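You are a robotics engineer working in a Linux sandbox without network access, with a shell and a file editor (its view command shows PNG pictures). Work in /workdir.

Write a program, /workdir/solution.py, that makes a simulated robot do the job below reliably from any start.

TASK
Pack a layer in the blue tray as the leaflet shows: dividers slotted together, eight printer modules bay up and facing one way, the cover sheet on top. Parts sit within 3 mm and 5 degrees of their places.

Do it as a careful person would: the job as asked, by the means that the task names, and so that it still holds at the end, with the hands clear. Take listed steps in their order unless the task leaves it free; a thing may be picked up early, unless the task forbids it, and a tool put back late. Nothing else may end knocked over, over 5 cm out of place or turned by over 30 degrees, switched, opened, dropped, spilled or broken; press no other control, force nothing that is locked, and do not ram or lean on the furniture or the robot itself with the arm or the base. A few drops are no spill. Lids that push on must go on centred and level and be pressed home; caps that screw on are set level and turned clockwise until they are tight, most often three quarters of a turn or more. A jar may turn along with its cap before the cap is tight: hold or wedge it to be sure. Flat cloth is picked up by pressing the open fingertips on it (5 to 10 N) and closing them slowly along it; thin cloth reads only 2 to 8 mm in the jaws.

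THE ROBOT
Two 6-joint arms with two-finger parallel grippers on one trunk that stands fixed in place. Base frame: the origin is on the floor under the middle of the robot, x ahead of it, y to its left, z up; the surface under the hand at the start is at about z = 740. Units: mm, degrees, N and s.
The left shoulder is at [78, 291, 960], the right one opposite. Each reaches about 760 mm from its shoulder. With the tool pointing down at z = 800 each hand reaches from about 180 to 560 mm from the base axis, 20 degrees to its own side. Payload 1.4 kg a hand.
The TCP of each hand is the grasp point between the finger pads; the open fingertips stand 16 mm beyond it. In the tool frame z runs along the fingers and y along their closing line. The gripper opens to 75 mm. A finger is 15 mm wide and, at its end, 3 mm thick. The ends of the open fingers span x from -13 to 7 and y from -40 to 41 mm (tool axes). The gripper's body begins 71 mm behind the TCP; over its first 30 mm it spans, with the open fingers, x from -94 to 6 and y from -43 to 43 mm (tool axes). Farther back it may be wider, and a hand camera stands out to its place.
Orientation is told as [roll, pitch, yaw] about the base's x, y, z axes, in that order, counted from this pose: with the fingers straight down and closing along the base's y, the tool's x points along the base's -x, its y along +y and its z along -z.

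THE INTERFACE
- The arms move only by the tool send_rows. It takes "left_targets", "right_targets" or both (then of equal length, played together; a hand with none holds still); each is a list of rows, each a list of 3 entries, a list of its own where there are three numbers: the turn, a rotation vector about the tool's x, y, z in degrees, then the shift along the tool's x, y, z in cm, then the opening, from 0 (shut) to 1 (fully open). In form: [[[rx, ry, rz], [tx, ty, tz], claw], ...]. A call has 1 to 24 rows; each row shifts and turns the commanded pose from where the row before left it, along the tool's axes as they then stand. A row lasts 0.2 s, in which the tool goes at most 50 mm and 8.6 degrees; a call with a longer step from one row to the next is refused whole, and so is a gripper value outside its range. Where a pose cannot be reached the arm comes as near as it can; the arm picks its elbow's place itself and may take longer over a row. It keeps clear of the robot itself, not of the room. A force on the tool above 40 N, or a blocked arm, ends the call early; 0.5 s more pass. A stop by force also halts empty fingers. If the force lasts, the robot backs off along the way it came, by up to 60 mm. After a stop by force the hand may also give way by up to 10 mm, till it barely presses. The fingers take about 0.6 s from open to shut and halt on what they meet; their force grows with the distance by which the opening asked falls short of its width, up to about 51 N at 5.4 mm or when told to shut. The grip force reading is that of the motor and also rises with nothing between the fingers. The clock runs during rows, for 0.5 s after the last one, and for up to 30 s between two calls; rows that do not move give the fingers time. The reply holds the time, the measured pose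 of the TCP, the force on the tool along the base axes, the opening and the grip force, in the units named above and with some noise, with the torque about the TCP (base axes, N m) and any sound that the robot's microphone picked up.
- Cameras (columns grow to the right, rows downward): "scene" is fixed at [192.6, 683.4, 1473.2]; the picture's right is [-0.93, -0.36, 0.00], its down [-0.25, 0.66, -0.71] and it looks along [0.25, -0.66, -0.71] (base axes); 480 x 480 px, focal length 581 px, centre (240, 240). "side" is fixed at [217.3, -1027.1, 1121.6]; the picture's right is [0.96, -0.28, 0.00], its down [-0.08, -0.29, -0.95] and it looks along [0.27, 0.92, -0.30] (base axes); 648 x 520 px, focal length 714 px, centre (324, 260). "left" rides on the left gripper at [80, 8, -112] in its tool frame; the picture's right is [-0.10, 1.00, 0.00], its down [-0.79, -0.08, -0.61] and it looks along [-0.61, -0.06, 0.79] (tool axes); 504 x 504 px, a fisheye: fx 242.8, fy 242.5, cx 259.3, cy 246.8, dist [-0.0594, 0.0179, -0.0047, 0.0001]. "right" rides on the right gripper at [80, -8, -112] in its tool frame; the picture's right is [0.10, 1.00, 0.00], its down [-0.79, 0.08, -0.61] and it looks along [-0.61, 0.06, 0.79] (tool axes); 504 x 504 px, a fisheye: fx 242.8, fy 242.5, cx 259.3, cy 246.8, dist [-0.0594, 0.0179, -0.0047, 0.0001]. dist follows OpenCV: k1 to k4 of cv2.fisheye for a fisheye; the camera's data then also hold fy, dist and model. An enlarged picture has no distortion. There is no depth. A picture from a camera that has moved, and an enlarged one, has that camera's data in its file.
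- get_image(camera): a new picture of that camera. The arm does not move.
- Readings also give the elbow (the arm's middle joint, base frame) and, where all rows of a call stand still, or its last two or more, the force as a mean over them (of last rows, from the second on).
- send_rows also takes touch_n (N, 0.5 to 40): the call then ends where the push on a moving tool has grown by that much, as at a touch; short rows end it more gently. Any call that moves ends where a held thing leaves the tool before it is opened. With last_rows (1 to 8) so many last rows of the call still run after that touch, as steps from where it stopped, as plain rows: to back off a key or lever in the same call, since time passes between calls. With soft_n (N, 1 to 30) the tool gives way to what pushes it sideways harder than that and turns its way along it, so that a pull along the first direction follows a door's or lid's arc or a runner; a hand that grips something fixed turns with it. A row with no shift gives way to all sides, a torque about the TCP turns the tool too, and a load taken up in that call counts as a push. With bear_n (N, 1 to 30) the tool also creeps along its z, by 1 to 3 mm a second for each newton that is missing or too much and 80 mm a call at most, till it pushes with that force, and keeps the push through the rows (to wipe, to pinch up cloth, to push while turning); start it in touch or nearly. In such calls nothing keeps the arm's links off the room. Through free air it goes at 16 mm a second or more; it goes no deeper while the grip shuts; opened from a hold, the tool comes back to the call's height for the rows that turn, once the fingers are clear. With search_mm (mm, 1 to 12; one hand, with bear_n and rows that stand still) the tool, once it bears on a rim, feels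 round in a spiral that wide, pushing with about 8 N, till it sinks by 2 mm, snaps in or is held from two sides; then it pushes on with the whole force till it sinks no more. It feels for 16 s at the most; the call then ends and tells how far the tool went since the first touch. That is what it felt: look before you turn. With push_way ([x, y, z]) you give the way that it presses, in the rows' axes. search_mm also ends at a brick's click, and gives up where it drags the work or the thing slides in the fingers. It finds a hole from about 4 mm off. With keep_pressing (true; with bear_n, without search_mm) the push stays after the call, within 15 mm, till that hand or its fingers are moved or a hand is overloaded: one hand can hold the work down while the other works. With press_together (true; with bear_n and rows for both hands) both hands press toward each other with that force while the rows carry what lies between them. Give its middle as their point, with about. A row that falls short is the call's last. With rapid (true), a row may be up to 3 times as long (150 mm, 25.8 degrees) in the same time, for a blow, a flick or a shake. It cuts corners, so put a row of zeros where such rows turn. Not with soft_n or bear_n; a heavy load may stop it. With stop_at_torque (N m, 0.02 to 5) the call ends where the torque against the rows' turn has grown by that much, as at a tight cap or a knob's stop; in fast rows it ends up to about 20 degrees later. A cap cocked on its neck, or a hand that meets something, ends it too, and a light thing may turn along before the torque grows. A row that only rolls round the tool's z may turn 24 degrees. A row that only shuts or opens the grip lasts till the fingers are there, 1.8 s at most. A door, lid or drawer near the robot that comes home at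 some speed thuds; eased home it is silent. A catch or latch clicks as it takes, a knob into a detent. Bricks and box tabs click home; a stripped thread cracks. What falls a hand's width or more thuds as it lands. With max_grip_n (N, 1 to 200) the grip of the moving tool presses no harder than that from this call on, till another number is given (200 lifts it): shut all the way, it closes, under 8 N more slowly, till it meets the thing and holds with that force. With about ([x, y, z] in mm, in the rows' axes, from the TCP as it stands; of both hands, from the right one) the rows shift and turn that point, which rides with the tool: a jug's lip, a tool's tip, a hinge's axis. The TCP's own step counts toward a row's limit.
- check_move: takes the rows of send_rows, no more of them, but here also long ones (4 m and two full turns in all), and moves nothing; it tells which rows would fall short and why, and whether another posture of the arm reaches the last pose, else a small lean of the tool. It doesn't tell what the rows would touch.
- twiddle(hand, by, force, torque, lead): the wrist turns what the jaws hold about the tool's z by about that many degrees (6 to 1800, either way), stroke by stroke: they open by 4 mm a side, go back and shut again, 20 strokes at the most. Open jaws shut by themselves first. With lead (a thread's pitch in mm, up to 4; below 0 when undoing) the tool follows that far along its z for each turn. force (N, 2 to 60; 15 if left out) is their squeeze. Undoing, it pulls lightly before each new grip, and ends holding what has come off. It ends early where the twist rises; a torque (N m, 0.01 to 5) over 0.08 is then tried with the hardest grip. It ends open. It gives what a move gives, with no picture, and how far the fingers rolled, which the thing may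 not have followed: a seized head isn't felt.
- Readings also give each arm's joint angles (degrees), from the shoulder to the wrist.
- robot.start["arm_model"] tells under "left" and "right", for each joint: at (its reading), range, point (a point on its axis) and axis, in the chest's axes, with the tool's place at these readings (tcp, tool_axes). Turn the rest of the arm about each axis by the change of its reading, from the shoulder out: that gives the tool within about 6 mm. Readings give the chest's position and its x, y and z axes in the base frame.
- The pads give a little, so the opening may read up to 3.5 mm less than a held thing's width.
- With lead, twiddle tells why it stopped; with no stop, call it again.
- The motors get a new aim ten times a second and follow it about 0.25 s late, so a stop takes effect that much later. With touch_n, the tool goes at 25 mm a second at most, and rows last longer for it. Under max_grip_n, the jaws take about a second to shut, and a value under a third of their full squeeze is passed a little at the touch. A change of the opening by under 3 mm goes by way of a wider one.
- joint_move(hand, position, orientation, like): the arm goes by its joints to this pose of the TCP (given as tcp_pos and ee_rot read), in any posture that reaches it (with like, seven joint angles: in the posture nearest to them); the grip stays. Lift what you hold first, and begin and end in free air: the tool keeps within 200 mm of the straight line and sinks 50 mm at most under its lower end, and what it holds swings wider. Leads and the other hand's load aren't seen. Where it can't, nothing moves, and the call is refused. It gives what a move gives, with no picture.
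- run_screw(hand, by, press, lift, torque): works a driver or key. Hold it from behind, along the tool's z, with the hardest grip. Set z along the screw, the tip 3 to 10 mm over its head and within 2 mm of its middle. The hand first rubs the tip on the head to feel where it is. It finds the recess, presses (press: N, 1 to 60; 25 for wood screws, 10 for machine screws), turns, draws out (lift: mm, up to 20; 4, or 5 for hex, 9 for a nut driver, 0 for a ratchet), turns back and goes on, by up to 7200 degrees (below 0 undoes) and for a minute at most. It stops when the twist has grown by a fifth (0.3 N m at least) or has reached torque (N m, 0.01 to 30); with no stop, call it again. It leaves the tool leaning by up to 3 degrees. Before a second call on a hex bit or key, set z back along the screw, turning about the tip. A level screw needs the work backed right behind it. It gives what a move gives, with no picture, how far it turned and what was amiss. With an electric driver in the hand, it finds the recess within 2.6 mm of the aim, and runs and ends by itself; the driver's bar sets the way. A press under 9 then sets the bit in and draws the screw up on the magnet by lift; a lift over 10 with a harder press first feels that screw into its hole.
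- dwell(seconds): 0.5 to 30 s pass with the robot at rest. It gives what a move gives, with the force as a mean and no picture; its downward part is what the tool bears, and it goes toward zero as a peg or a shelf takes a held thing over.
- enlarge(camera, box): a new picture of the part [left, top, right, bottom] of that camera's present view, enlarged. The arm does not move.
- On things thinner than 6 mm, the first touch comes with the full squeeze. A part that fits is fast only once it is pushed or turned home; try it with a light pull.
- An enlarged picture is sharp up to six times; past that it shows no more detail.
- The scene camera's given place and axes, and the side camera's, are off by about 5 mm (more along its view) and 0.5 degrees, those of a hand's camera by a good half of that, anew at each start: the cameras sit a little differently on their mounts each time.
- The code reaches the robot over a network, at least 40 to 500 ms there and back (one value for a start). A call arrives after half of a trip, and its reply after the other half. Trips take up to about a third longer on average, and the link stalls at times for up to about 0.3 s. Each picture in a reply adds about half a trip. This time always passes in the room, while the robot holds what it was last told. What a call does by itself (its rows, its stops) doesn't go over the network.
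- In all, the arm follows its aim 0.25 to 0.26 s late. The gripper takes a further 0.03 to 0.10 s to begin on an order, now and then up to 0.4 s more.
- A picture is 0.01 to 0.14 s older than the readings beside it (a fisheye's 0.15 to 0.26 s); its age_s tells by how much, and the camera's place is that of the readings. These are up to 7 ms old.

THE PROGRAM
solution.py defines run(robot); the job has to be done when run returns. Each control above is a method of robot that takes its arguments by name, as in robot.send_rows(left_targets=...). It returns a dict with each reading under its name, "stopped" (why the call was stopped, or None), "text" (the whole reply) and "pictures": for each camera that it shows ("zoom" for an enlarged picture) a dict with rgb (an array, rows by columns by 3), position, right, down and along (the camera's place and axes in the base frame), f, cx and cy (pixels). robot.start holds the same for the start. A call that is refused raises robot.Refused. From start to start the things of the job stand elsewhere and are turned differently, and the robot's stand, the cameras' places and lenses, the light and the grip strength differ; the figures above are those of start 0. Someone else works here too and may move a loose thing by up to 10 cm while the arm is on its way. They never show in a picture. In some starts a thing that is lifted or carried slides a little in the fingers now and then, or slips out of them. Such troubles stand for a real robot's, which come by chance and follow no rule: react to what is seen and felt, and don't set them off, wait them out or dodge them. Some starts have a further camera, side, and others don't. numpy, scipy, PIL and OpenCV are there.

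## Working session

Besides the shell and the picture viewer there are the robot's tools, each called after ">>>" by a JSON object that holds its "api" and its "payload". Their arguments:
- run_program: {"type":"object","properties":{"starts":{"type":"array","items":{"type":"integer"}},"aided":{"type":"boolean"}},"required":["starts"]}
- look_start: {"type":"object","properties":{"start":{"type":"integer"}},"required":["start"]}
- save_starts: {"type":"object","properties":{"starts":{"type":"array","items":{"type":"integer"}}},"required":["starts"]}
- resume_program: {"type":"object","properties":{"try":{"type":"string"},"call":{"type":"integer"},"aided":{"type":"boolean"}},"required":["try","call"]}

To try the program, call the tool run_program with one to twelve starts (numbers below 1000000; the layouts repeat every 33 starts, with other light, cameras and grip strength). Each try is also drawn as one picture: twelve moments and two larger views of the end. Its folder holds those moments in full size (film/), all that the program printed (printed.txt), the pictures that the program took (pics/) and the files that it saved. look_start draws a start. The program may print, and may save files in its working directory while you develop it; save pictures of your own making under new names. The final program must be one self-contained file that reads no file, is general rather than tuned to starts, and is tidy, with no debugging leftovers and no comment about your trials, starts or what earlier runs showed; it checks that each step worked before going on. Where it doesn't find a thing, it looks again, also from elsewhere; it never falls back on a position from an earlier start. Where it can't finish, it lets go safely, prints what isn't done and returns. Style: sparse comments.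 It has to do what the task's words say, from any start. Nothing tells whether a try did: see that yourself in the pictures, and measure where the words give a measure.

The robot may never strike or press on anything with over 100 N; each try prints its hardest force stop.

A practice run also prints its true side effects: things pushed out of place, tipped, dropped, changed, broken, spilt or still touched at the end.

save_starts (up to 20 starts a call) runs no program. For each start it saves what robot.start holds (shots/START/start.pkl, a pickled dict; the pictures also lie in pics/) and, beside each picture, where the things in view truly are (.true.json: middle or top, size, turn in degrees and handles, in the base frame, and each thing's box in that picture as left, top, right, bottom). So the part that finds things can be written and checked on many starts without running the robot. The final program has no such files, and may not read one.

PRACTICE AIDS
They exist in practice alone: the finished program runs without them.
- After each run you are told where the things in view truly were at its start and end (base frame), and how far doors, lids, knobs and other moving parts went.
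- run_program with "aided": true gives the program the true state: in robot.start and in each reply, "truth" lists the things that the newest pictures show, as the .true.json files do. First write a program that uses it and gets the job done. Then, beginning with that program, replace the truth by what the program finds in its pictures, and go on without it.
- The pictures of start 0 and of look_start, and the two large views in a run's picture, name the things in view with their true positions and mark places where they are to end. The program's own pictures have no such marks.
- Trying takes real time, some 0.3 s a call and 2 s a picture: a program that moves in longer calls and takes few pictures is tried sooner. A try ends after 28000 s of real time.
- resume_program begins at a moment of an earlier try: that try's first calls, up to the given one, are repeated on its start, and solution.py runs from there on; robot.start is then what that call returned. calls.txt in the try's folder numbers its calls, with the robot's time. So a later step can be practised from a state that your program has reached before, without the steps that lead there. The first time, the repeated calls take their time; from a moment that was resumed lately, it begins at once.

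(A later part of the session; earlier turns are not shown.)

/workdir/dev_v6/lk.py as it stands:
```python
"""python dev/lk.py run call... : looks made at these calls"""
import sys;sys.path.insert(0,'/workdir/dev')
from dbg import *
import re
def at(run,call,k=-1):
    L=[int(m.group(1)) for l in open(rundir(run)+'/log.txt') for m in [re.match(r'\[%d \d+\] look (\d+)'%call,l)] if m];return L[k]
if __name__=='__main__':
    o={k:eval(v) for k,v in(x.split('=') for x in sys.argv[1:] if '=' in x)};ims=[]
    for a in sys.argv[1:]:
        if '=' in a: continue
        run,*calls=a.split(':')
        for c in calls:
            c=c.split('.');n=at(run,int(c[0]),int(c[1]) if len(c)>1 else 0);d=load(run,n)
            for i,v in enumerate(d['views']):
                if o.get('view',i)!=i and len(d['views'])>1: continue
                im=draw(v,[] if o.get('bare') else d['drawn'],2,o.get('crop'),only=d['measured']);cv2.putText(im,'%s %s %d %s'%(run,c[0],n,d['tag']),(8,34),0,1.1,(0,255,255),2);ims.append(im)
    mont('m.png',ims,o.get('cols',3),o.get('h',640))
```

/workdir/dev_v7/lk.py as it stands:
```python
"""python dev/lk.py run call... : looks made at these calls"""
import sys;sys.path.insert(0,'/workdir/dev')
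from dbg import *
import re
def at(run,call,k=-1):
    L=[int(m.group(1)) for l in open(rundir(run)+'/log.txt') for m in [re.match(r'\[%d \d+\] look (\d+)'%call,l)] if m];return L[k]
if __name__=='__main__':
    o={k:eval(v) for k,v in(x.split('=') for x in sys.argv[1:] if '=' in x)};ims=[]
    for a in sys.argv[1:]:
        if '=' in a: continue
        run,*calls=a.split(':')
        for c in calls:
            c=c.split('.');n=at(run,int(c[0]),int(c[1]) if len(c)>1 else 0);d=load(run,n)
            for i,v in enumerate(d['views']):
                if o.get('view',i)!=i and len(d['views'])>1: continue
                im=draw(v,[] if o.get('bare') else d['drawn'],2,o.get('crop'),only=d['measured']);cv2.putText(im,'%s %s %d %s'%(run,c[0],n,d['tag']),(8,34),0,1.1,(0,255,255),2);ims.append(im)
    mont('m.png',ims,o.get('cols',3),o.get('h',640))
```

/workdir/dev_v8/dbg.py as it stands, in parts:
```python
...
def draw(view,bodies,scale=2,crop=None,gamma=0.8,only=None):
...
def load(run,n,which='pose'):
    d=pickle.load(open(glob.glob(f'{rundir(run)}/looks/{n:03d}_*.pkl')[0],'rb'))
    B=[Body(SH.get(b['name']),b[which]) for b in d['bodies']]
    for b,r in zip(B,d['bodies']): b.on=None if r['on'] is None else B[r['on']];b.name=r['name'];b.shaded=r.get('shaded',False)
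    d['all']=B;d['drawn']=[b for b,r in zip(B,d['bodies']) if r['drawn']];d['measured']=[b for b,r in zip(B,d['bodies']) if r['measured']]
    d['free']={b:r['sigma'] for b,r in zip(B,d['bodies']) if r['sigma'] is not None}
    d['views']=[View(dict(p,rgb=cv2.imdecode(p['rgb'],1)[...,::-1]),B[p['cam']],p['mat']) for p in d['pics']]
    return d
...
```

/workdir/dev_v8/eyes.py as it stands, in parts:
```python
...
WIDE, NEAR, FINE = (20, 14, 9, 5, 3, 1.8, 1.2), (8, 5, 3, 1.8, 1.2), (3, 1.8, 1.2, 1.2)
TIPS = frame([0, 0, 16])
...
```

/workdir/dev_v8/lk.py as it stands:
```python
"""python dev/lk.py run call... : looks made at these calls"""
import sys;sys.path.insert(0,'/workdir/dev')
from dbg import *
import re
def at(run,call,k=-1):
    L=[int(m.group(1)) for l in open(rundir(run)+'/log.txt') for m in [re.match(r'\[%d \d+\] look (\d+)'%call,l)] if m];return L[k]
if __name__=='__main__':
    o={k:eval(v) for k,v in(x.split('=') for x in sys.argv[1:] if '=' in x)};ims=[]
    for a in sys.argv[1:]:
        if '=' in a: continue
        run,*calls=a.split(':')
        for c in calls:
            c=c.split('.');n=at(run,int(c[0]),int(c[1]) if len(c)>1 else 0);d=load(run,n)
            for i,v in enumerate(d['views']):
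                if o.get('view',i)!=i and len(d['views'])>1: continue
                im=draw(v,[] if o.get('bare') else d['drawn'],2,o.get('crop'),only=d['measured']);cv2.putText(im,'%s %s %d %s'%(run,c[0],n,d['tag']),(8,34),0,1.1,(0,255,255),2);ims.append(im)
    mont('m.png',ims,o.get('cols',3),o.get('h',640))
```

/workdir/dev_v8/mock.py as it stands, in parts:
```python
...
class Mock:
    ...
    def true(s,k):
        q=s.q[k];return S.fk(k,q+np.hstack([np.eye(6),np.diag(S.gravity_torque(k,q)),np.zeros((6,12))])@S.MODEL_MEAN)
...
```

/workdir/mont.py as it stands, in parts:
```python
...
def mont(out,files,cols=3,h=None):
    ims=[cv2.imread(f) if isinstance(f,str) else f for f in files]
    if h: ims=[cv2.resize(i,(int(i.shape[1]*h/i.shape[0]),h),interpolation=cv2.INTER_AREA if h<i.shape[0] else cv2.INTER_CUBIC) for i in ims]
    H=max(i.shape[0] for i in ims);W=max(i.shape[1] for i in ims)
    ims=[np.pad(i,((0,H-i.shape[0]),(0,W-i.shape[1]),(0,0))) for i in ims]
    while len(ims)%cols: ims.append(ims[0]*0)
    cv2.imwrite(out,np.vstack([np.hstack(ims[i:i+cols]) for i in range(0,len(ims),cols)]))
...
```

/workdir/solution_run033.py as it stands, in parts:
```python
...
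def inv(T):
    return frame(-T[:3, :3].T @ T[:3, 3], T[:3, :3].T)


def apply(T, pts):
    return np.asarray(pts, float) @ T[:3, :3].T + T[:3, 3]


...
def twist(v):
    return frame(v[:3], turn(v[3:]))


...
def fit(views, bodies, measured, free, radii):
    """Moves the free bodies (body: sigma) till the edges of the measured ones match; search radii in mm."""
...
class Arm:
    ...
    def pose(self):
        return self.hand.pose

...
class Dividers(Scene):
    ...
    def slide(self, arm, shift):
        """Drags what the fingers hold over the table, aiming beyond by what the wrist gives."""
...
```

View /workdir/m.png

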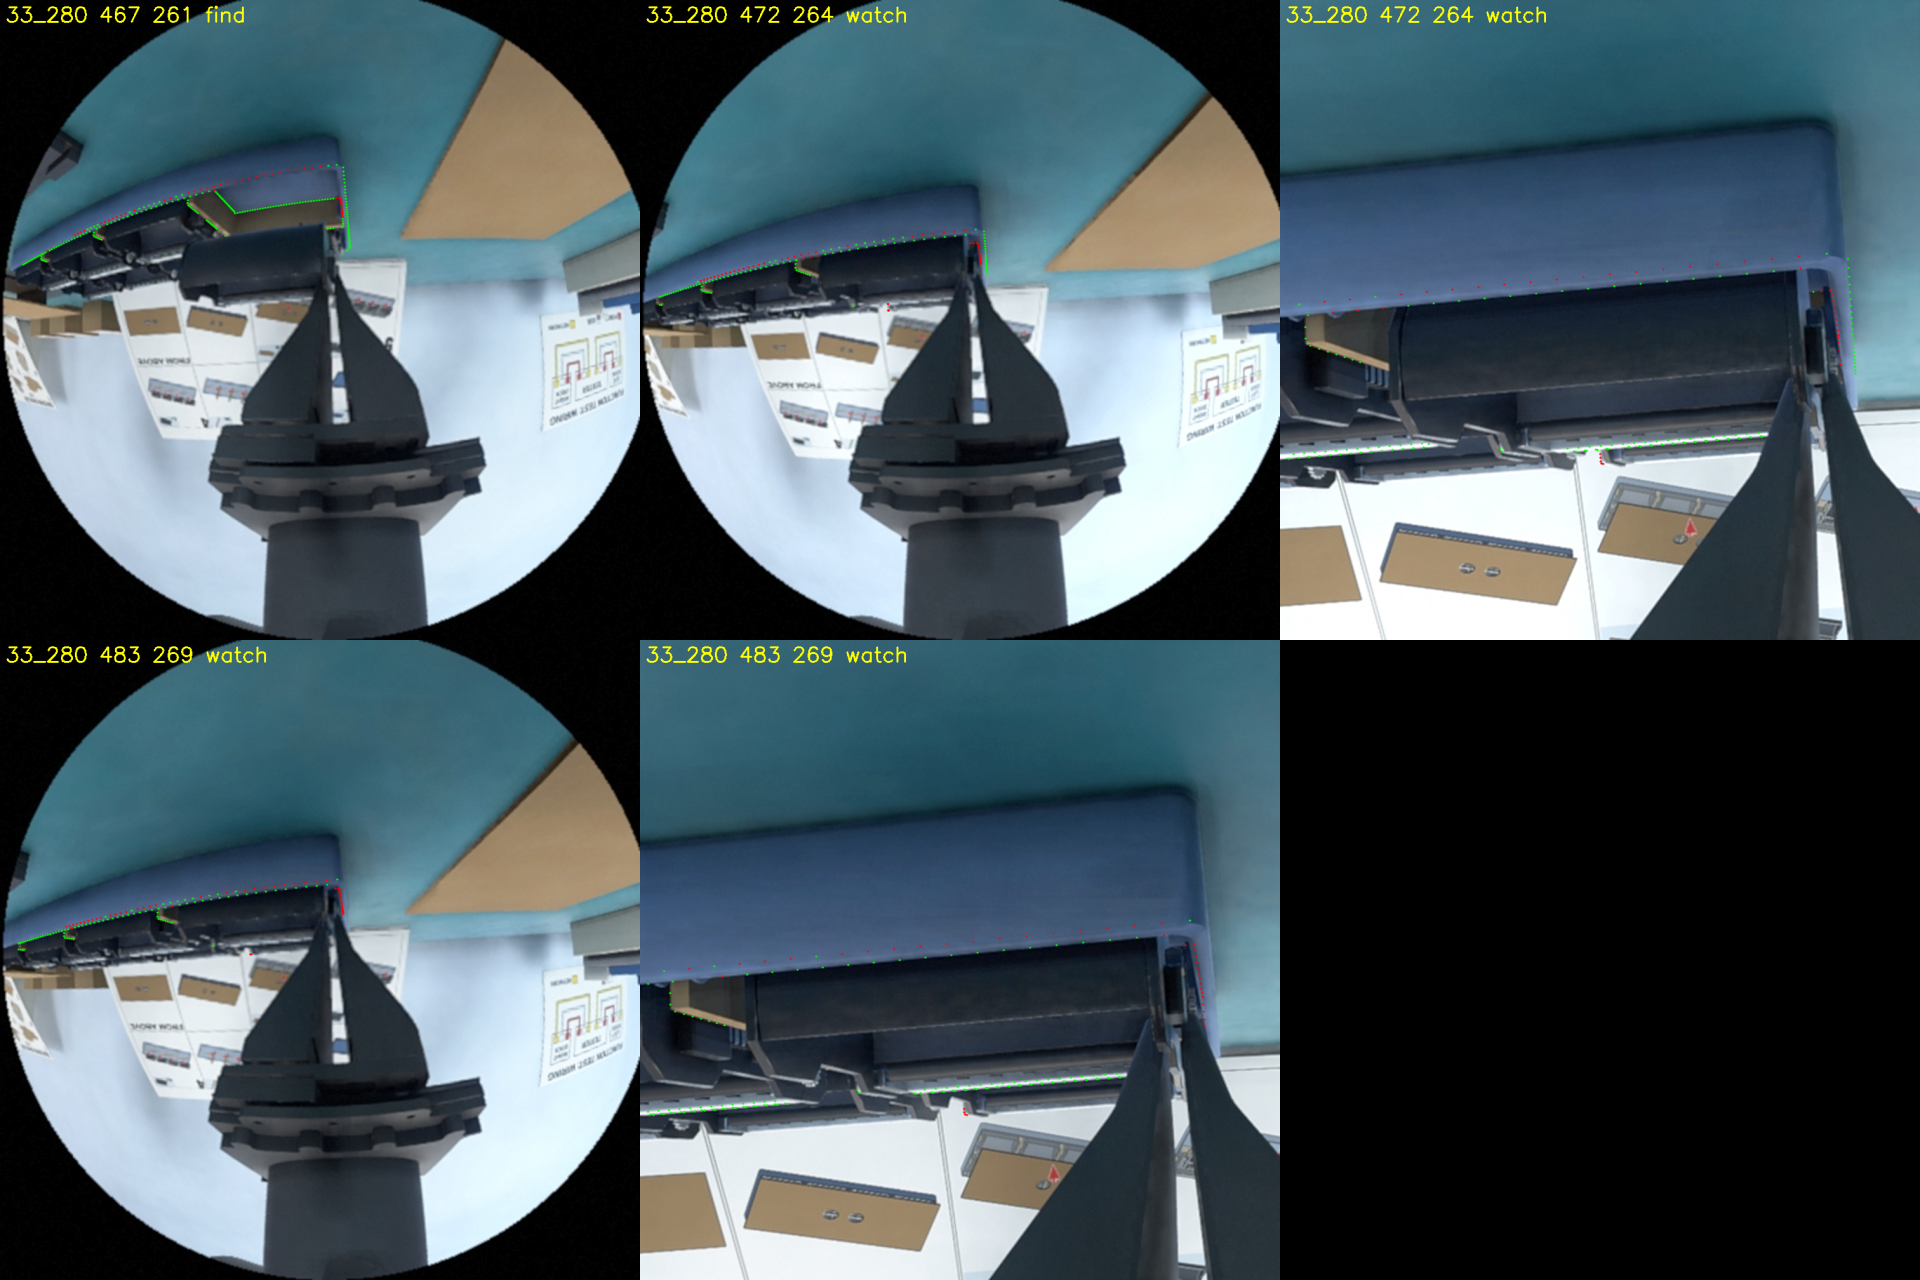

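```bash
cd /workdir; awk '/^\[(46[0-3]) /,/^\[464 /' runs/033_start268/log.txt | head -40 | cut -c1-150; python dev/lk.py 33_268:463:463.1:471:479 cols=4 h=490; python dev/x18.py 033 | tail -40
```

```text
[460 661] look 180 packed 
      MODULE [0.81 0.98 0.97]/185 moved [ 0.31 -0.75  0.06  0.12 -0.2   0.12] sd [0.6  0.17 0.29 0.46 0.3  0.23] 
      TRAY [0.91 0.91 0.96]/1227 moved [-0.7   0.47 -0.   -0.    0.    0.1 ] sd [1.48 1.36 0.   0.   0.   0.31] 
      PALM [0. 0. 0.]/0 moved [-0.38 -0.05 -0.33 -0.25 -0.05  0.14] sd [1.12 1.33 0.95 0.2  0.07 0.24]
[460 661]    packed 6 [-0.14 -0.26  0.06  0.12 -0.2  -0.58] moved [ 0.24 -0.79] [0.81 0.98 0.97] [122.  37.  20.]/0/0 [40. 35. 20.]/0/0 [-41.  36.  20
[460 661] STEP module 8
[460 661] MOVE 7 left relay 17.76 [222.4  351.38 760.85] 89.59 grip 3.5 2.5 [295.   70.  756.5]
[463 669] look 181 module 
      MODULE [0.42 0.27 0.69]/150 moved [ 1.7   5.63 -1.99  0.66  0.65 -1.35] sd [0.18 0.55 1.45 3.47 2.04 0.72]
[463 669] look 182 module 
      MODULE [0.19 0.23 0.44]/183 moved [-0.49 -2.05  5.04 -0.22  2.76 -3.04] sd [0.35 1.49 1.82 2.48 2.68 2.52]
[463 669] look 183 module 
      MODULE [0.41 0.27 0.69]/150 moved [ 1.67  5.39 -1.05 -0.32  1.49 -0.82] sd [0.18 0.55 1.45 3.43 2.07 0.74]
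[463 669] look 184 module 
      MODULE [0.36 0.31 0.41]/186 moved [ -1.03 -13.59   2.     1.01  -1.3   -2.06] sd [0.32 0.59 0.78 2.6  1.33 1.18]
[463 669] look 185 module 
      MODULE [0.21 0.12 0.04]/153 moved [-5.16  4.3   2.32 -0.48 -0.44 -0.27] sd [0.72 2.96 1.24 3.32 2.26 2.6 ]
[463 669] look 186 module 
      MODULE [0.31 0.37 0.44]/179 moved [ 3.07 -6.68 -2.99 -0.43  1.82  0.  ] sd [0.27 0.86 1.32 3.67 2.42 0.95]
[463 669] look 187 module 
      MODULE [0.24 0.16 0.25]/176 moved [ 6.24 -8.35  0.    2.57 -6.98  4.33] sd [1.05 1.75 2.02 3.23 2.36 1.81]
[463 669] look 188 module 
      MODULE [0.22 0.28 0.36]/186 moved [ -6.35  -6.4   -3.67  -2.21   2.51 -14.66] sd [0.19 1.15 1.44 3.99 1.87 1.73]
[463 669] vantage left 360 74 -162.44
[466 674] look 189 module 
      MODULE [0.88 0.89 0.79]/167 moved [  0.36  -5.24   2.11 -21.05   1.33  -0.11] sd [0.14 0.34 0.6  1.61 0.79 0.18]
[466 674]    lift 1.78
[466 674] candidate [218.64 351.74] True 0.88 21.09 vs truth [-7.36  7.74  1.89] yaw 0.7 tilt 26
[467 674] look 190 module 
      MODULE [0.31 0.78 0.57]/102 moved [-0.63  1.05 -0.71  2.02 -0.17 -0.2 ] sd [0.35 0.92 3.74 3.55 1.74 0.35]
[467 674] look 191 module 
      MODULE [0.47 0.77 0.58]/113 moved [-0.81  0.94 -0.61  1.51  0.24 -0.14] sd [0.44 1.04 3.82 4.14 2.52 0.48]
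[467 674]       bay 0.4870832
[467 674] look 192 module 
      MODULE [0.08 0.82 0.8 ]/92 moved [-0.14  0.57 -0.62 -0.08 -0.6  -0.62] sd [0.39 2.53 3.57 5.62 4.45 3.17]
[467 674] look 193 module 
      MODULE [0.36 0.77 0.57]/110 moved [-0.79 -0.49 -0.66  1.82  0.06 -0.17] sd [0.21 0.99 3.82 3.89 1.06 0.27]
[467 674] look 194 module 
      MODULE [0.14 0.51 0.5 ]/61 moved [-0.07  3.64  0.29 -0.32 -0.62  0.09] sd [1.43 3.16 3.74 5.93 4.63 2.88]
[467 674] look 195 module 
96
q3
  35..45 n 1 err 2.31 max 2.3 >2.2: 1 moved 2.13 watches 2.0
  45..55 n 9 err 1.15 max 1.7 >2.2: 0 moved 1.09 watches 2.0
  55..70 n 30 err 1.05 max 2.4 >2.2: 1 moved 0.60 watches 2.3
  70..90 n 34 err 0.94 max 3.2 >2.2: 1 moved 0.59 watches 1.9
  90..180 n 22 err 0.85 max 2.7 >2.2: 1 moved 0.54 watches 2.1
tilt
  -50..0 n 3 err 0.94 max 1.5 >2.2: 0 moved 0.84 watches 2.0
  0..12 n 39 err 0.95 max 3.2 >2.2: 1 moved 0.52 watches 1.9
  12..22 n 20 err 0.96 max 2.7 >2.2: 1 moved 0.57 watches 1.9
  22..32 n 18 err 0.89 max 2.4 >2.2: 1 moved 0.69 watches 2.2
  32..40 n 12 err 1.04 max 2.1 >2.2: 0 moved 0.77 watches 2.7
  40..60 n 4 err 1.82 max 2.3 >2.2: 1 moved 1.55 watches 2.0
thick
  0..2 n 5 err 1.01 max 2.1 >2.2: 0 moved 0.53 watches 2.0
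  2..5 n 86 err 0.99 max 3.2 >2.2: 4 moved 0.65 watches 2.1
  5..20 n 5 err 0.87 max 1.5 >2.2: 0 moved 0.66 watches 1.8
arm
  0..1 n 70 err 0.94 max 3.2 >2.2: 2 moved 0.58 watches 2.0
  1..2 n 26 err 1.11 max 2.4 >2.2: 2 moved 0.82 watches 2.3
033_start267 726 6 left 1.6 17.4 29.88 q [-34.  56.  78.   8. -32. -40.] w [-0.7 -0.2  4.7  0.9 -0.2 -0.2] e [-1.9 -0.8] 3
033_start271 237 0 right 3.5 9.4 11.36 q [  5.  34. 122. -24.  -9. -12.] w [ 0.3 -0.5  1.  -0.1 -0.1 -0.1] e [ 1.  -1.9] 2
033_start271 431 4 right 3.5 0.0 0.0 q [ 13.  45.  85.  42.  -2. -23.] w [ 0.4 -0.1  1.2 -0.2 -0.3  0.1] e [ 0.1 -3.2] 2
033_start272 311 3 left 3.5 2.0 2.0 q [-44.  58.  62.  34.  22.  40.] w [ 0.8 -0.1  3.4 -0.6 -0.3 -0.5] e [1.8 1.6] 7
033_start274 349 2 left 3.5 9.4 17.23 q [-32.  73.  43.  14.  13.  21.] w [-0.4  0.1  0.9  0.2 -1.4 -0. ] e [-1.7 -1.6] 2
033_start280 275 2 right 3.5 1.0 1.78 q [ 16.  42.  92.  25.  -4. -10.] w [ 0.6  0.4  2.1 -0.2 -0.2 -0.1] e [0.5 2.6] 1
mean w [-0.05 -0.04  2.1   0.24 -0.13 -0.01] sd [0.55 0.53 0.95 0.72 0.56 0.48] mean e [0.01 0.16] sd [0.7  0.91] D [0.05 0.21] [0.39 0.71]
0 [ 0.16 -0.04 -0.03  0.12 -0.09] 0.3817640715713828
1 [0.18 0.01 0.09 0.07 0.05] 0.7095966394105526
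1.6 5 [-0.29 -0.34] [0.5  0.23] 4.174
3.5 85 [0.08 0.24] [0.35 0.74] 1.9897647058823529
15 5 [-0.04  0.15] [0.65 0.33] 1.884
```

View /workdir/m.png

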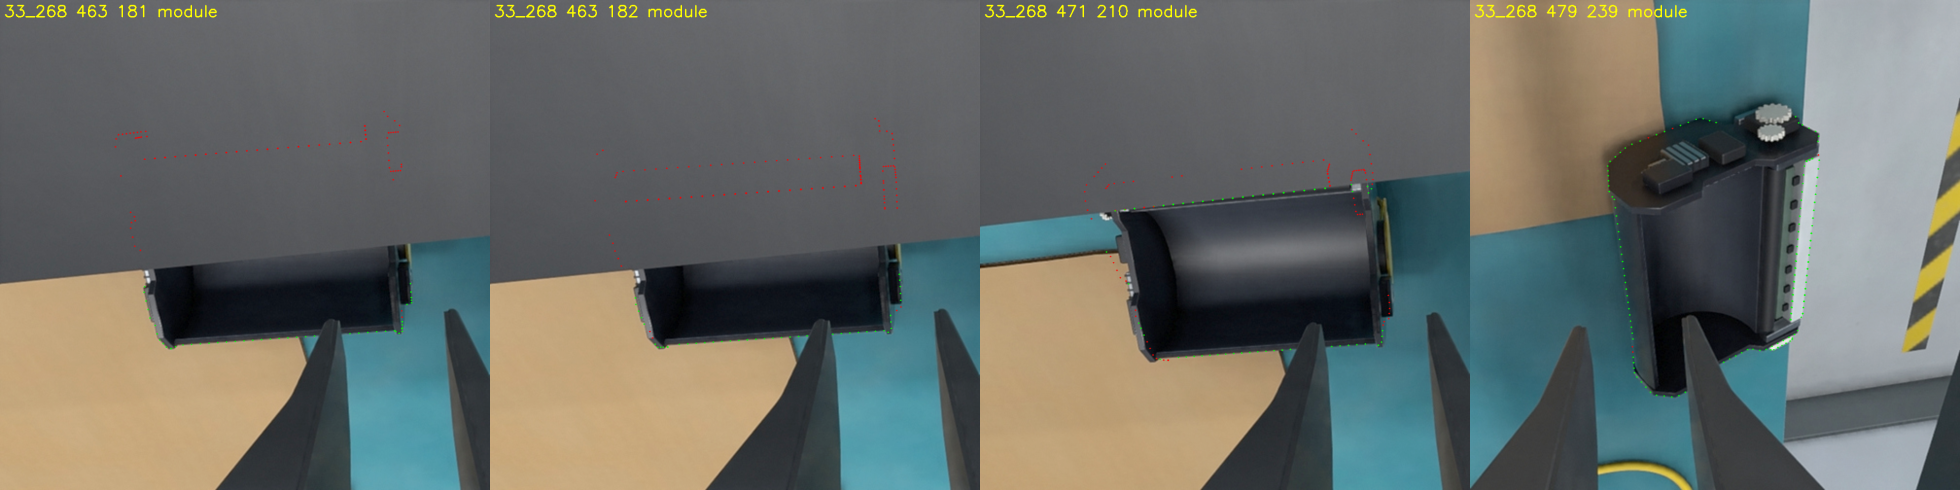

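```bash
cd /workdir; cat > dev/x23.py <<'E'
import sys,glob,re,numpy as np
np.set_printoptions(precision=1,suppress=True)
for f in sorted(glob.glob('runs/0[23]*_start*/log.txt')):
    ev=[];n=0;t0=None;first=True;step=''
    for l in open(f):
        m=re.match(r'\[(\d+) (\d+)\]\s+(.*)',l)
        if not m: continue
        c,t,s=int(m[1]),int(m[2]),m[3]
        if s.startswith('STEP'): step=s[5:]
        if s.startswith('gripped'): n+=1;t0=t;first=True
        m=re.match(r'held \[(.*?)\] \[(.*?)\] \[(.*?)\]',s)
        if m:
            tw=np.array(m[2].split(),float);sh=np.array(m[3].split(),float)
            if not first and (np.abs(tw[:3]).max()>2.5 or np.abs(tw[3:]).max()>5): ev.append(f'#{n} slide@{c} +{t-t0}s {np.abs(tw[:3]).max():.0f}mm {np.abs(tw[3:]).max():.0f}deg')
            first=False
        if s.startswith('STOPPED') and 'left the tool' in s: ev.append(f'#{n} OUT@{c} +{t-t0}s ({step})')
    if n>4: print(f[5:17],n,'; '.join(ev))
E
python dev/x23.py
```

```text
020_start132 12 #12 slide@628 +38s 6mm 3deg; #12 slide@636 +47s 5mm 2deg
020_start135 8 #8 slide@364 +23s 2mm 18deg; #8 slide@373 +32s 2mm 20deg; #8 slide@476 +147s 2mm 18deg; #8 slide@485 +156s 3mm 20deg; #8 slide@518 +190s 2mm 18deg; #8 slide@527 +200s 3mm 20deg
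020_start138 6 
020_start142 10 #10 slide@466 +28s 3mm 21deg; #10 slide@476 +38s 3mm 18deg
020_start145 10 
020_start149 12 #9 slide@448 +7s 4mm 12deg
020_start151 14 #11 slide@502 +37s 3mm 13deg; #12 slide@538 +9s 5mm 4deg
020_start154 15 
020_start156 10 
020_start159 15 #11 slide@541 +7s 3mm 11deg
020_start161 7 #7 slide@455 +180s 5mm 16deg
020_start163 9 #8 slide@405 +78s 2mm 9deg; #8 slide@413 +86s 2mm 10deg
031_start165 8 
031_start171 7 
031_start175 7 
031_start177 6 #4 slide@138 +12s 2mm 9deg
031_start178 7 
031_start180 8 
031_start195 6 
031_start213 7 
032_start231 15 
032_start234 21 #19 slide@662 +16s 3mm 2deg
032_start237 19 #18 slide@733 +7s 2mm 8deg
032_start239 16 
032_start241 19 
032_start244 19 
032_start246 16 
032_start248 20 
032_start250 16 
032_start253 16 
032_start258 15 
032_start261 21 #17 slide@624 +12s 3mm 1deg
033_start265 8 
033_start267 19 #12 slide@608 +7s 3mm 1deg; #13 slide@642 +31s 10mm 23deg
033_start268 15 
033_start269 20 
033_start271 22 #13 slide@444 +8s 3mm 4deg
033_start272 16 
033_start273 16 
033_start274 20 
033_start275 17 #16 slide@511 +8s 5mm 11deg
033_start278 16 
033_start280 15 #13 slide@441 +9s 6mm 13deg
033_start281 19 
```

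```bash
cd /workdir; grep -H -E "STOPPED|SOUND" runs/0[23]*_start*/log.txt | cut -c6-230 | head -40; ./tr 33 269 683 730 | grep -v nudge | cut -c1-170
```

```text
020_start156/log.txt:[245 344] STOPPED clock: 343.5
031_start213/log.txt:[104 197] STOPPED clock: 197.2
032_start239/log.txt:[311 531] STOPPED clock: 530.9
032_start239/log.txt:[488 825] STOPPED clock: 825.1
032_start244/log.txt:[238 401] STOPPED clock: 401.1
033_start269/log.txt:[691 1204] STOPPED clock: 1203.5
[684 1191] lift -0.55
[684 1191] at module [-0.56 -0.67 1.56 0.19 0.22 0.31] [0.98 0.96 0.97] vs truth [-7.47 -1.79 1.27] yaw -0.6 tilt 0
[687 1197] gripped 3.5 [-1.5 -0.14 -0.32 0.09 -0.26 -0.11]
[689 1199] held [-33.22 -10.01 8.73] [-0.12 -0.63 -0.65 0.19 0.14 0.14] [0.98 0.98 0.98]
[691 1204] STOPPED clock: 1203.5
stopped in row 1 (right hand): the held thing left the tool; the commanded pose is now the measured one
[691 1204] TROUBLE fill_cell (5,) the right arm was stopped: stopped in row 1 (right hand): the held thing left the tool; the commanded pose is now the measured one
[694 1208] vantage left 360 58 132.92
[698 1216] lift -0.13
[698 1216] candidate [325.79 -44.79] True 0.89 0.26 vs truth [-4.21 1.21 1.15] yaw -0.5 tilt 0
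[699 1216] lift -0.9
[699 1216] candidate [646.92 186.58] True 0.76 6.19 vs truth [-2.08 -1.42 0.94] yaw -0.6 tilt 7
[699 1216] vantage left 360 58 163.44
[702 1223] lift 2.84
[702 1223] candidate [627.97 341.26] True 0.76 25.55 vs truth [-4.03 0.26 2.39] yaw -0.5 tilt 26
[703 1223] lift 2.92
[703 1223] candidate [323.69 -43.74] False 0.56 0.56 vs truth [-6.31 2.26 1.34] yaw -0.8 tilt 0
[703 1223] MOVE 5 right cell 0.0 [325.79 -44.79 757.15] -13.51 grip 3.5 0.0 [489.25 -237.14 760.]
[706 1234] lift -0.04
[706 1234] at module [-2.59 -3.35 0.17 0.29 0.7 0.07] [0.95 0.96 0.97] vs truth [-7.52 -1.45 1.32] yaw -0.4 tilt 0
[709 1241] gripped 3.5 [-0.47 0.22 0.02 -0.12 0.03 0.]
[711 1243] held [-33.24 -11.02 7.77] [-0.1 0.77 0.27 0.31 0.1 0.13] [0.98 0.98 0.98]
[715 1250] held [-33.11 -10.67 7.58] [-0.15 -0.34 0.15 0.09 0.11 -0.01] [0.86 0.97 0.97]
[720 1258] watch [-1.51 0.22 2.12 1.08 -0.11 0.25] in hand [-0.15 -0.08 -0.17 1.09 0. -0.05] [0.79 0.98 0.98] [0.75 0.97 0.98]
[720 1258] tips 2.91 1.71
[723 1262] watch [-1.83 -0.51 1.87 0.77 0.53 -0.44] in hand [-0.15 -0.07 -0.18 0.98 -0.05 -0.09] [0.84 0.98 0.98] [0.73 0.97 0.97]
[723 1262] tips 3.13 1.71
[726 1266] watch [0.52 0.2 2.44 0.99 -0.03 0.19] in hand [-0.1 -0.14 -0.15 1.08 0.04 0.04] [0.89 0.97 0.99] [0.74 0.97 0.98]
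[726 1266] tips 3.26 1.71
```

```bash
cd /workdir; for f in runs/0[23]*_start*/log.txt; do awk -v f=$f '/STEP/{step=$0} /gripped/{g=$1" "$2; n++} /STOPPED/{s=$1" "$2; getline; print substr(f,6,12), step, "pick#" n, g, "->", s, substr($0,1,70)}' $f; done; grep -c "thud" runs/03[23]_start*/log.txt | grep -v ":0"; grep -h TROUBLE runs/032_start*/log.txt | sed 's/^\[[0-9 ]*\] //; s/([0-9,. ]*)//' | cut -c1-90 | sort | uniq -c | sort -rn
```

```text
020_start156 [234 327] STEP module 1 pick#5 [242 340] -> [245 344] left_tcp_pos: [308.9, 449.5, 970.2]
031_start213  pick#1 [88 165] -> [104 197] left_tcp_pos: [672.9, 348.0, 866.0]
032_start239 [301 511] STEP module 4 pick#8 [307 525] -> [311 531] left_tcp_pos: [515.3, 167.3, 845.4]
032_start239 [458 759] STEP module 7 pick#14 [484 817] -> [488 825] left_tcp_pos: [316.2, 453.9, 977.4]
032_start244 [225 376] STEP module 1 pick#5 [234 395] -> [238 401] left_tcp_pos: [295.3, 448.7, 972.6]
033_start269 [662 1141] STEP module 6 pick#15 [687 1197] -> [691 1204] left_tcp_pos: [305.6, 450.9, 973.6]
      7 TROUBLE fill_cell  the fingers do not get down to a module
      6 TROUBLE check_cells  the tray was lost from sight
      4 TROUBLE fill_cell  a module was missed
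      4 TROUBLE check_cells  the fingers do not get down to a module
      2 TROUBLE place_cover  the cover does not sit in its place
      2 TROUBLE fill_cell  a module was not where it had been
      2 TROUBLE check_cells  a cell is out of reach
      1 TROUBLE place_divider  the tray was lost from sight
      1 TROUBLE place_divider  a divider does not go in
      1 TROUBLE place_cover  the tray was lost from sight
      1 TROUBLE fill_cell  the tray was lost from sight
      1 TROUBLE fill_cell  the right arm was stopped: stopped in row 13 (right hand): the held thi
      1 TROUBLE fill_cell  the right arm was stopped: stopped in row 1 (right hand): the held thin
      1 TROUBLE fill_cell  the right arm was stopped: stopped in row 1 (left hand): the held thing
      1 TROUBLE fill_cell  a place is out of the left arm's reach
      1 TROUBLE fill_cell  a module does not sit in the fingers as it should
      1 TROUBLE check_cells  a module does not sit in the fingers as it should
```

```bash
cd /workdir; cat > dev/x24.py <<'E'
"""in-hand search: collect fits from a grid of slides for real looks, with the start pose displaced by a random slide"""
import sys;sys.path.insert(0,'/workdir/dev')
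from dbg import *
import re,itertools
from eyes import TIPS,NEAR
part=int(sys.argv[1]);rng=np.random.default_rng(part)
def slide(x,z,s): return TIPS@twist([x,0,z,0,s,0])@inv(TIPS)
GRID=[(0,z,s) for z in(0,4,8) for s in(0,10,-10,20,-20,30,-30)]+[(x,0,0) for x in(5,-5,10,-10)]
cases=[]
for f in sorted(glob.glob('runs/03[23]_start*/log.txt')):
    run=f.split('/')[1];last=None;k=0
    for l in open(f):
        m=re.match(r'\[(\d+) \d+\] look (\d+) held',l)
        if m: last=int(m[2])
        if 'gripped' in l: k=0
        m=re.match(r'\[(\d+) \d+\]\s+held \[(.*?)\] \[(.*?)\] \[(.*?)\]',l)
        if m:
            tw=np.array(m[3].split(),float);sh=np.array(m[4].split(),float);k+=1
            if k>1 and np.abs(tw).max()<2 and sh.mean()>0.5 and np.abs(tw).max()>0: cases.append((run,last,sh.mean()))
cases.sort(key=lambda c:c[2]);cases=(cases[:30]+cases[30::6])[part::2];out=[]
for run,n,_ in cases:
    d=load(run,n);m=[b for b in d['measured'] if b.name=='MODULE'][0];true=m.pose.copy();sig=d['free'][m]
    down=(inv(m.on.world)[:3,:3]@[0,0,-1]);x,z=down[[0,2]]*rng.uniform(0,8);s=rng.uniform(-25,25)
    start=inv(slide(x,z,s))@true;R=[];t=time.time()
    for g in [None]+GRID:
        m.pose=true.copy() if g is None else slide(*g)@start
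        fit(d['views'],d['drawn'],[m],{m:sig},NEAR);e=np.linalg.norm(apply(m.pose,m.shape.bounds)-apply(true,m.shape.bounds),axis=1).max()
        R.append(np.r_[e,m.shares,m.seen])
    out.append((run,n,(x,z,s),np.array(R)));print(run,n,np.round([x,z,s]),R[0],(np.array(R)[1:,0]<2.5).sum(),round(time.time()-t,1),flush=True)
pickle.dump(out,open(f'/tmp/x24_{part}.pkl','wb'))
E
(OMP_NUM_THREADS=1 python dev/x24.py 0 > /tmp/a0.txt 2>&1 &); OMP_NUM_THREADS=1 python dev/x24.py 1 > /tmp/a1.txt 2>&1; sleep 5; head -20 /tmp/a0.txt; wc -l /tmp/a?.txt
```

```text
033_start268 132 [  3.   4. -12.] [  0.12   0.54   0.73   0.54 125.  ] 6 2.5
033_start278 159 [  0.   0. -24.] [  0.19   0.63   0.71   0.58 115.  ] 5 2.5
033_start269 211 [ 2.  6. 21.] [  0.01   0.81   0.63   0.53 137.  ] 8 2.5
032_start248 135 [ 2.  5. 11.] [  0.02   0.81   0.64   0.55 138.  ] 7 2.3
033_start269 194 [ 1.  4. 22.] [  0.02   0.8    0.66   0.54 138.  ] 7 2.3
033_start273 128 [  2.   6. -25.] [  0.03   0.84   0.65   0.53 133.  ] 6 2.4
032_start231 126 [  2.   6. -23.] [  0.02   0.85   0.71   0.56 152.  ] 6 2.1
033_start281 118 [  3.   5. -16.] [  0.03   0.83   0.69   0.52 156.  ] 3 2.4
032_start239 135 [2. 7. 2.] [  0.03   0.88   0.67   0.54 139.  ] 9 2.4
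032_start261 239 [ 1.  2. -4.] [  0.03   0.85   0.69   0.57 136.  ] 7 2.3
033_start267 341 [  0.   0. -19.] [  0.21   0.87   0.73   0.56 105.  ] 4 3.4
033_start271 247 [3. 4. 7.] [  0.05   0.89   0.69   0.59 128.  ] 6 2.9
032_start246 235 [ 3.  4. -6.] [  0.01   0.88   0.69   0.59 141.  ] 4 2.3
032_start248 153 [ 4.  7. 24.] [  0.04   0.88   0.69   0.6  144.  ] 2 2.0
033_start274 268 [3. 5. 8.] [  0.19   0.87   0.69   0.58 114.  ] 8 2.9
033_start278 174 [ 1.  5. -6.] [ 0.08  0.76  0.73  0.69 98.  ] 10 2.4
032_start239 203 [ 1.  1. 11.] [  0.13   0.91   0.74   0.65 115.  ] 7 2.3
033_start280 268 [ 3.  3. -9.] [  0.38   0.84   0.74   0.88 114.  ] 4 2.7
032_start239 127 [ 1.  4. 19.] [  0.16   0.86   0.84   0.81 117.  ] 6 2.1
032_start250 263 [ 4.  6. -7.] [  0.3    0.61   0.96   0.97 119.  ] 7 2.8
  36 /tmp/a0.txt
  36 /tmp/a1.txt
  72 total
```

```bash
cd /workdir; cat > dev/x25.py <<'E'
import pickle,numpy as np
np.set_printoptions(precision=2,suppress=True)
D=sum((pickle.load(open(f'/tmp/x24_{p}.pkl','rb')) for p in(0,1)),[])
for name,fn in dict(minxy=lambda R:R[:,1:3].min(1),mean=lambda R:R[:,1:4].mean(1),low=lambda R:R[:,1:4].min(1),prod=lambda R:R[:,1:4].prod(1)**(1/3),mm=lambda R:(R[:,1:4].mean(1)+R[:,1:3].min(1))/2).items():
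    ok=0;gaps=[];wrong=[];right=[]
    for run,n,s,R in D:
        m=fn(R)[1:];e=R[1:,0];ok+=e[m.argmax()]<3
        if (e<3).any(): gaps.append(m[e<3].max()-m[e>5].max(initial=0));right.append(m[e<3].max())
        wrong.append(m[e>5].max(initial=0))
        if name=='mean' and e[m.argmax()]>=3: print(run,n,np.array(s),R[0],R[1+m.argmax()])
    print(name,ok,len(D),'gaps',np.sort(gaps)[:8],'right',np.sort(right)[:6],'wrong',np.sort(wrong)[-6:])
E
python dev/x25.py
```

```text
minxy 58 72 gaps [-0.13 -0.1  -0.09 -0.08 -0.07 -0.06 -0.02 -0.02] right [0.54 0.61 0.64 0.65 0.65 0.66] wrong [0.8  0.8  0.81 0.85 0.91 0.91]
033_start268 132 [  3.1    4.04 -11.51] [  0.12   0.54   0.73   0.54 125.  ] [  8.14   0.44   0.78   0.91 147.  ]
032_start248 135 [ 1.7   4.54 11.47] [  0.02   0.81   0.64   0.55 138.  ] [  9.52   0.66   0.8    0.82 127.  ]
033_start269 194 [ 1.49  4.08 21.75] [  0.02   0.8    0.66   0.54 138.  ] [  9.21   0.59   0.8    0.82 133.  ]
033_start273 128 [  2.21   6.14 -24.86] [  0.03   0.84   0.65   0.53 133.  ] [  9.29   0.68   0.8    0.77 125.  ]
032_start231 126 [  2.19   6.5  -23.32] [  0.02   0.85   0.71   0.56 152.  ] [  9.01   0.59   0.79   0.75 144.  ]
033_start281 118 [  2.86   5.09 -16.22] [  0.03   0.83   0.69   0.52 156.  ] [  7.39   0.69   0.83   0.81 157.  ]
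032_start239 135 [2.3  6.51 2.07] [  0.03   0.88   0.67   0.54 139.  ] [  9.12   0.63   0.81   0.81 131.  ]
032_start261 239 [ 1.17  2.09 -3.87] [  0.03   0.85   0.69   0.57 136.  ] [ 16.37   0.59   0.73   0.86 153.  ]
033_start267 341 [  0.11   0.2  -18.79] [  0.21   0.87   0.73   0.56 105.  ] [ 16.23   0.81   0.78   0.94 112.  ]
033_start271 247 [3.23 4.29 7.36] [  0.05   0.89   0.69   0.59 128.  ] [  8.8    0.76   0.78   0.95 137.  ]
032_start246 235 [ 2.99  3.91 -5.82] [  0.01   0.88   0.69   0.59 141.  ] [  7.11   0.73   0.81   0.92 151.  ]
033_start274 268 [2.68 4.78 7.52] [  0.19   0.87   0.69   0.58 114.  ] [ 16.23   0.72   0.78   0.97 109.  ]
032_start239 203 [ 0.53  0.94 11.07] [  0.13   0.91   0.74   0.65 115.  ] [  6.94   0.76   0.8    0.8  125.  ]
033_start281 128 [ 1.41  3.85 22.52] [  0.05   0.75   0.61   0.5  135.  ] [  9.9    0.71   0.76   0.78 139.  ]
032_start241 234 [ 1.22  2.18 -3.83] [  0.06   0.77   0.68   0.55 106.  ] [12.57  0.85  0.79  0.76 93.  ]
033_start272 147 [  1.52   4.13 -23.62] [  0.03   0.82   0.67   0.55 141.  ] [  8.59   0.65   0.8    0.77 133.  ]
033_start271 198 [ 1.3   2.3  14.42] [  0.05   0.73   0.69   0.57 127.  ] [  7.51   0.55   0.78   0.76 131.  ]
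033_start274 249 [ 1.46  1.93 -2.33] [  0.18   0.85   0.7    0.56 114.  ] [  9.87   0.78   0.76   0.94 133.  ]
032_start244 181 [ 0.35  1.01 -4.84] [  0.09   0.83   0.69   0.57 116.  ] [ 20.28   0.67   0.78   0.81 112.  ]
033_start267 191 [  0.83   1.4  -11.88] [  0.01   0.9    0.67   0.55 139.  ] [  7.73   0.64   0.79   0.89 139.  ]
032_start241 206 [  3.65   4.77 -10.98] [  0.18   0.91   0.71   0.58 108.  ] [  7.99   0.78   0.72   0.8  129.  ]
032_start231 156 [ 2.58  7.25 11.24] [  0.05   0.84   0.7    0.62 116.  ] [  9.51   0.65   0.85   0.85 122.  ]
032_start250 219 [  1.45   4.08 -11.16] [  0.02   0.89   0.71   0.57 148.  ] [  9.08   0.59   0.83   0.78 146.  ]
032_start248 113 [ 0.44  1.21 23.5 ] [  0.01   0.89   0.71   0.57 152.  ] [  8.8    0.62   0.81   0.83 147.  ]
032_start239 210 [  1.4    3.88 -19.21] [  0.02   0.83   0.74   0.66 138.  ] [  9.51   0.71   0.83   0.86 131.  ]
mean 47 72 gaps [-0.13 -0.13 -0.12 -0.11 -0.11 -0.11 -0.11 -0.09] right [0.6  0.63 0.64 0.66 0.67 0.67] wrong [0.84 0.84 0.87 0.91 0.92 0.93]
low 47 72 gaps [-0.22 -0.21 -0.2  -0.2  -0.17 -0.17 -0.17 -0.14] right [0.5  0.53 0.54 0.54 0.54 0.54] wrong [0.77 0.78 0.79 0.85 0.91 0.91]
prod 47 72 gaps [-0.14 -0.13 -0.13 -0.12 -0.11 -0.11 -0.1  -0.09] right [0.6  0.62 0.64 0.66 0.66 0.66] wrong [0.83 0.84 0.87 0.91 0.92 0.93]
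mm 52 72 gaps [-0.12 -0.11 -0.1  -0.1  -0.09 -0.08 -0.06 -0.04] right [0.57 0.62 0.65 0.67 0.67 0.67] wrong [0.81 0.81 0.83 0.88 0.92 0.92]
```

```bash
cd /workdir; cat > dev/x26.py <<'E'
import sys;sys.path.insert(0,'/workdir/dev')
from dbg import *
ims=[]
for run,n in (('032_start248',135),('033_start268',132),('033_start267',341),('033_start271',247),('032_start244',181),('032_start241',234)):
    d=load(run,n);im=draw(d['views'][0],d['drawn'],2,None,only=d['measured']);cv2.putText(im,'%s %d'%(run,n),(8,34),0,1.1,(0,255,255),2);ims.append(im)
mont('m.png',ims,3,640)
E
python dev/x26.py
```

```text
(no output)
```

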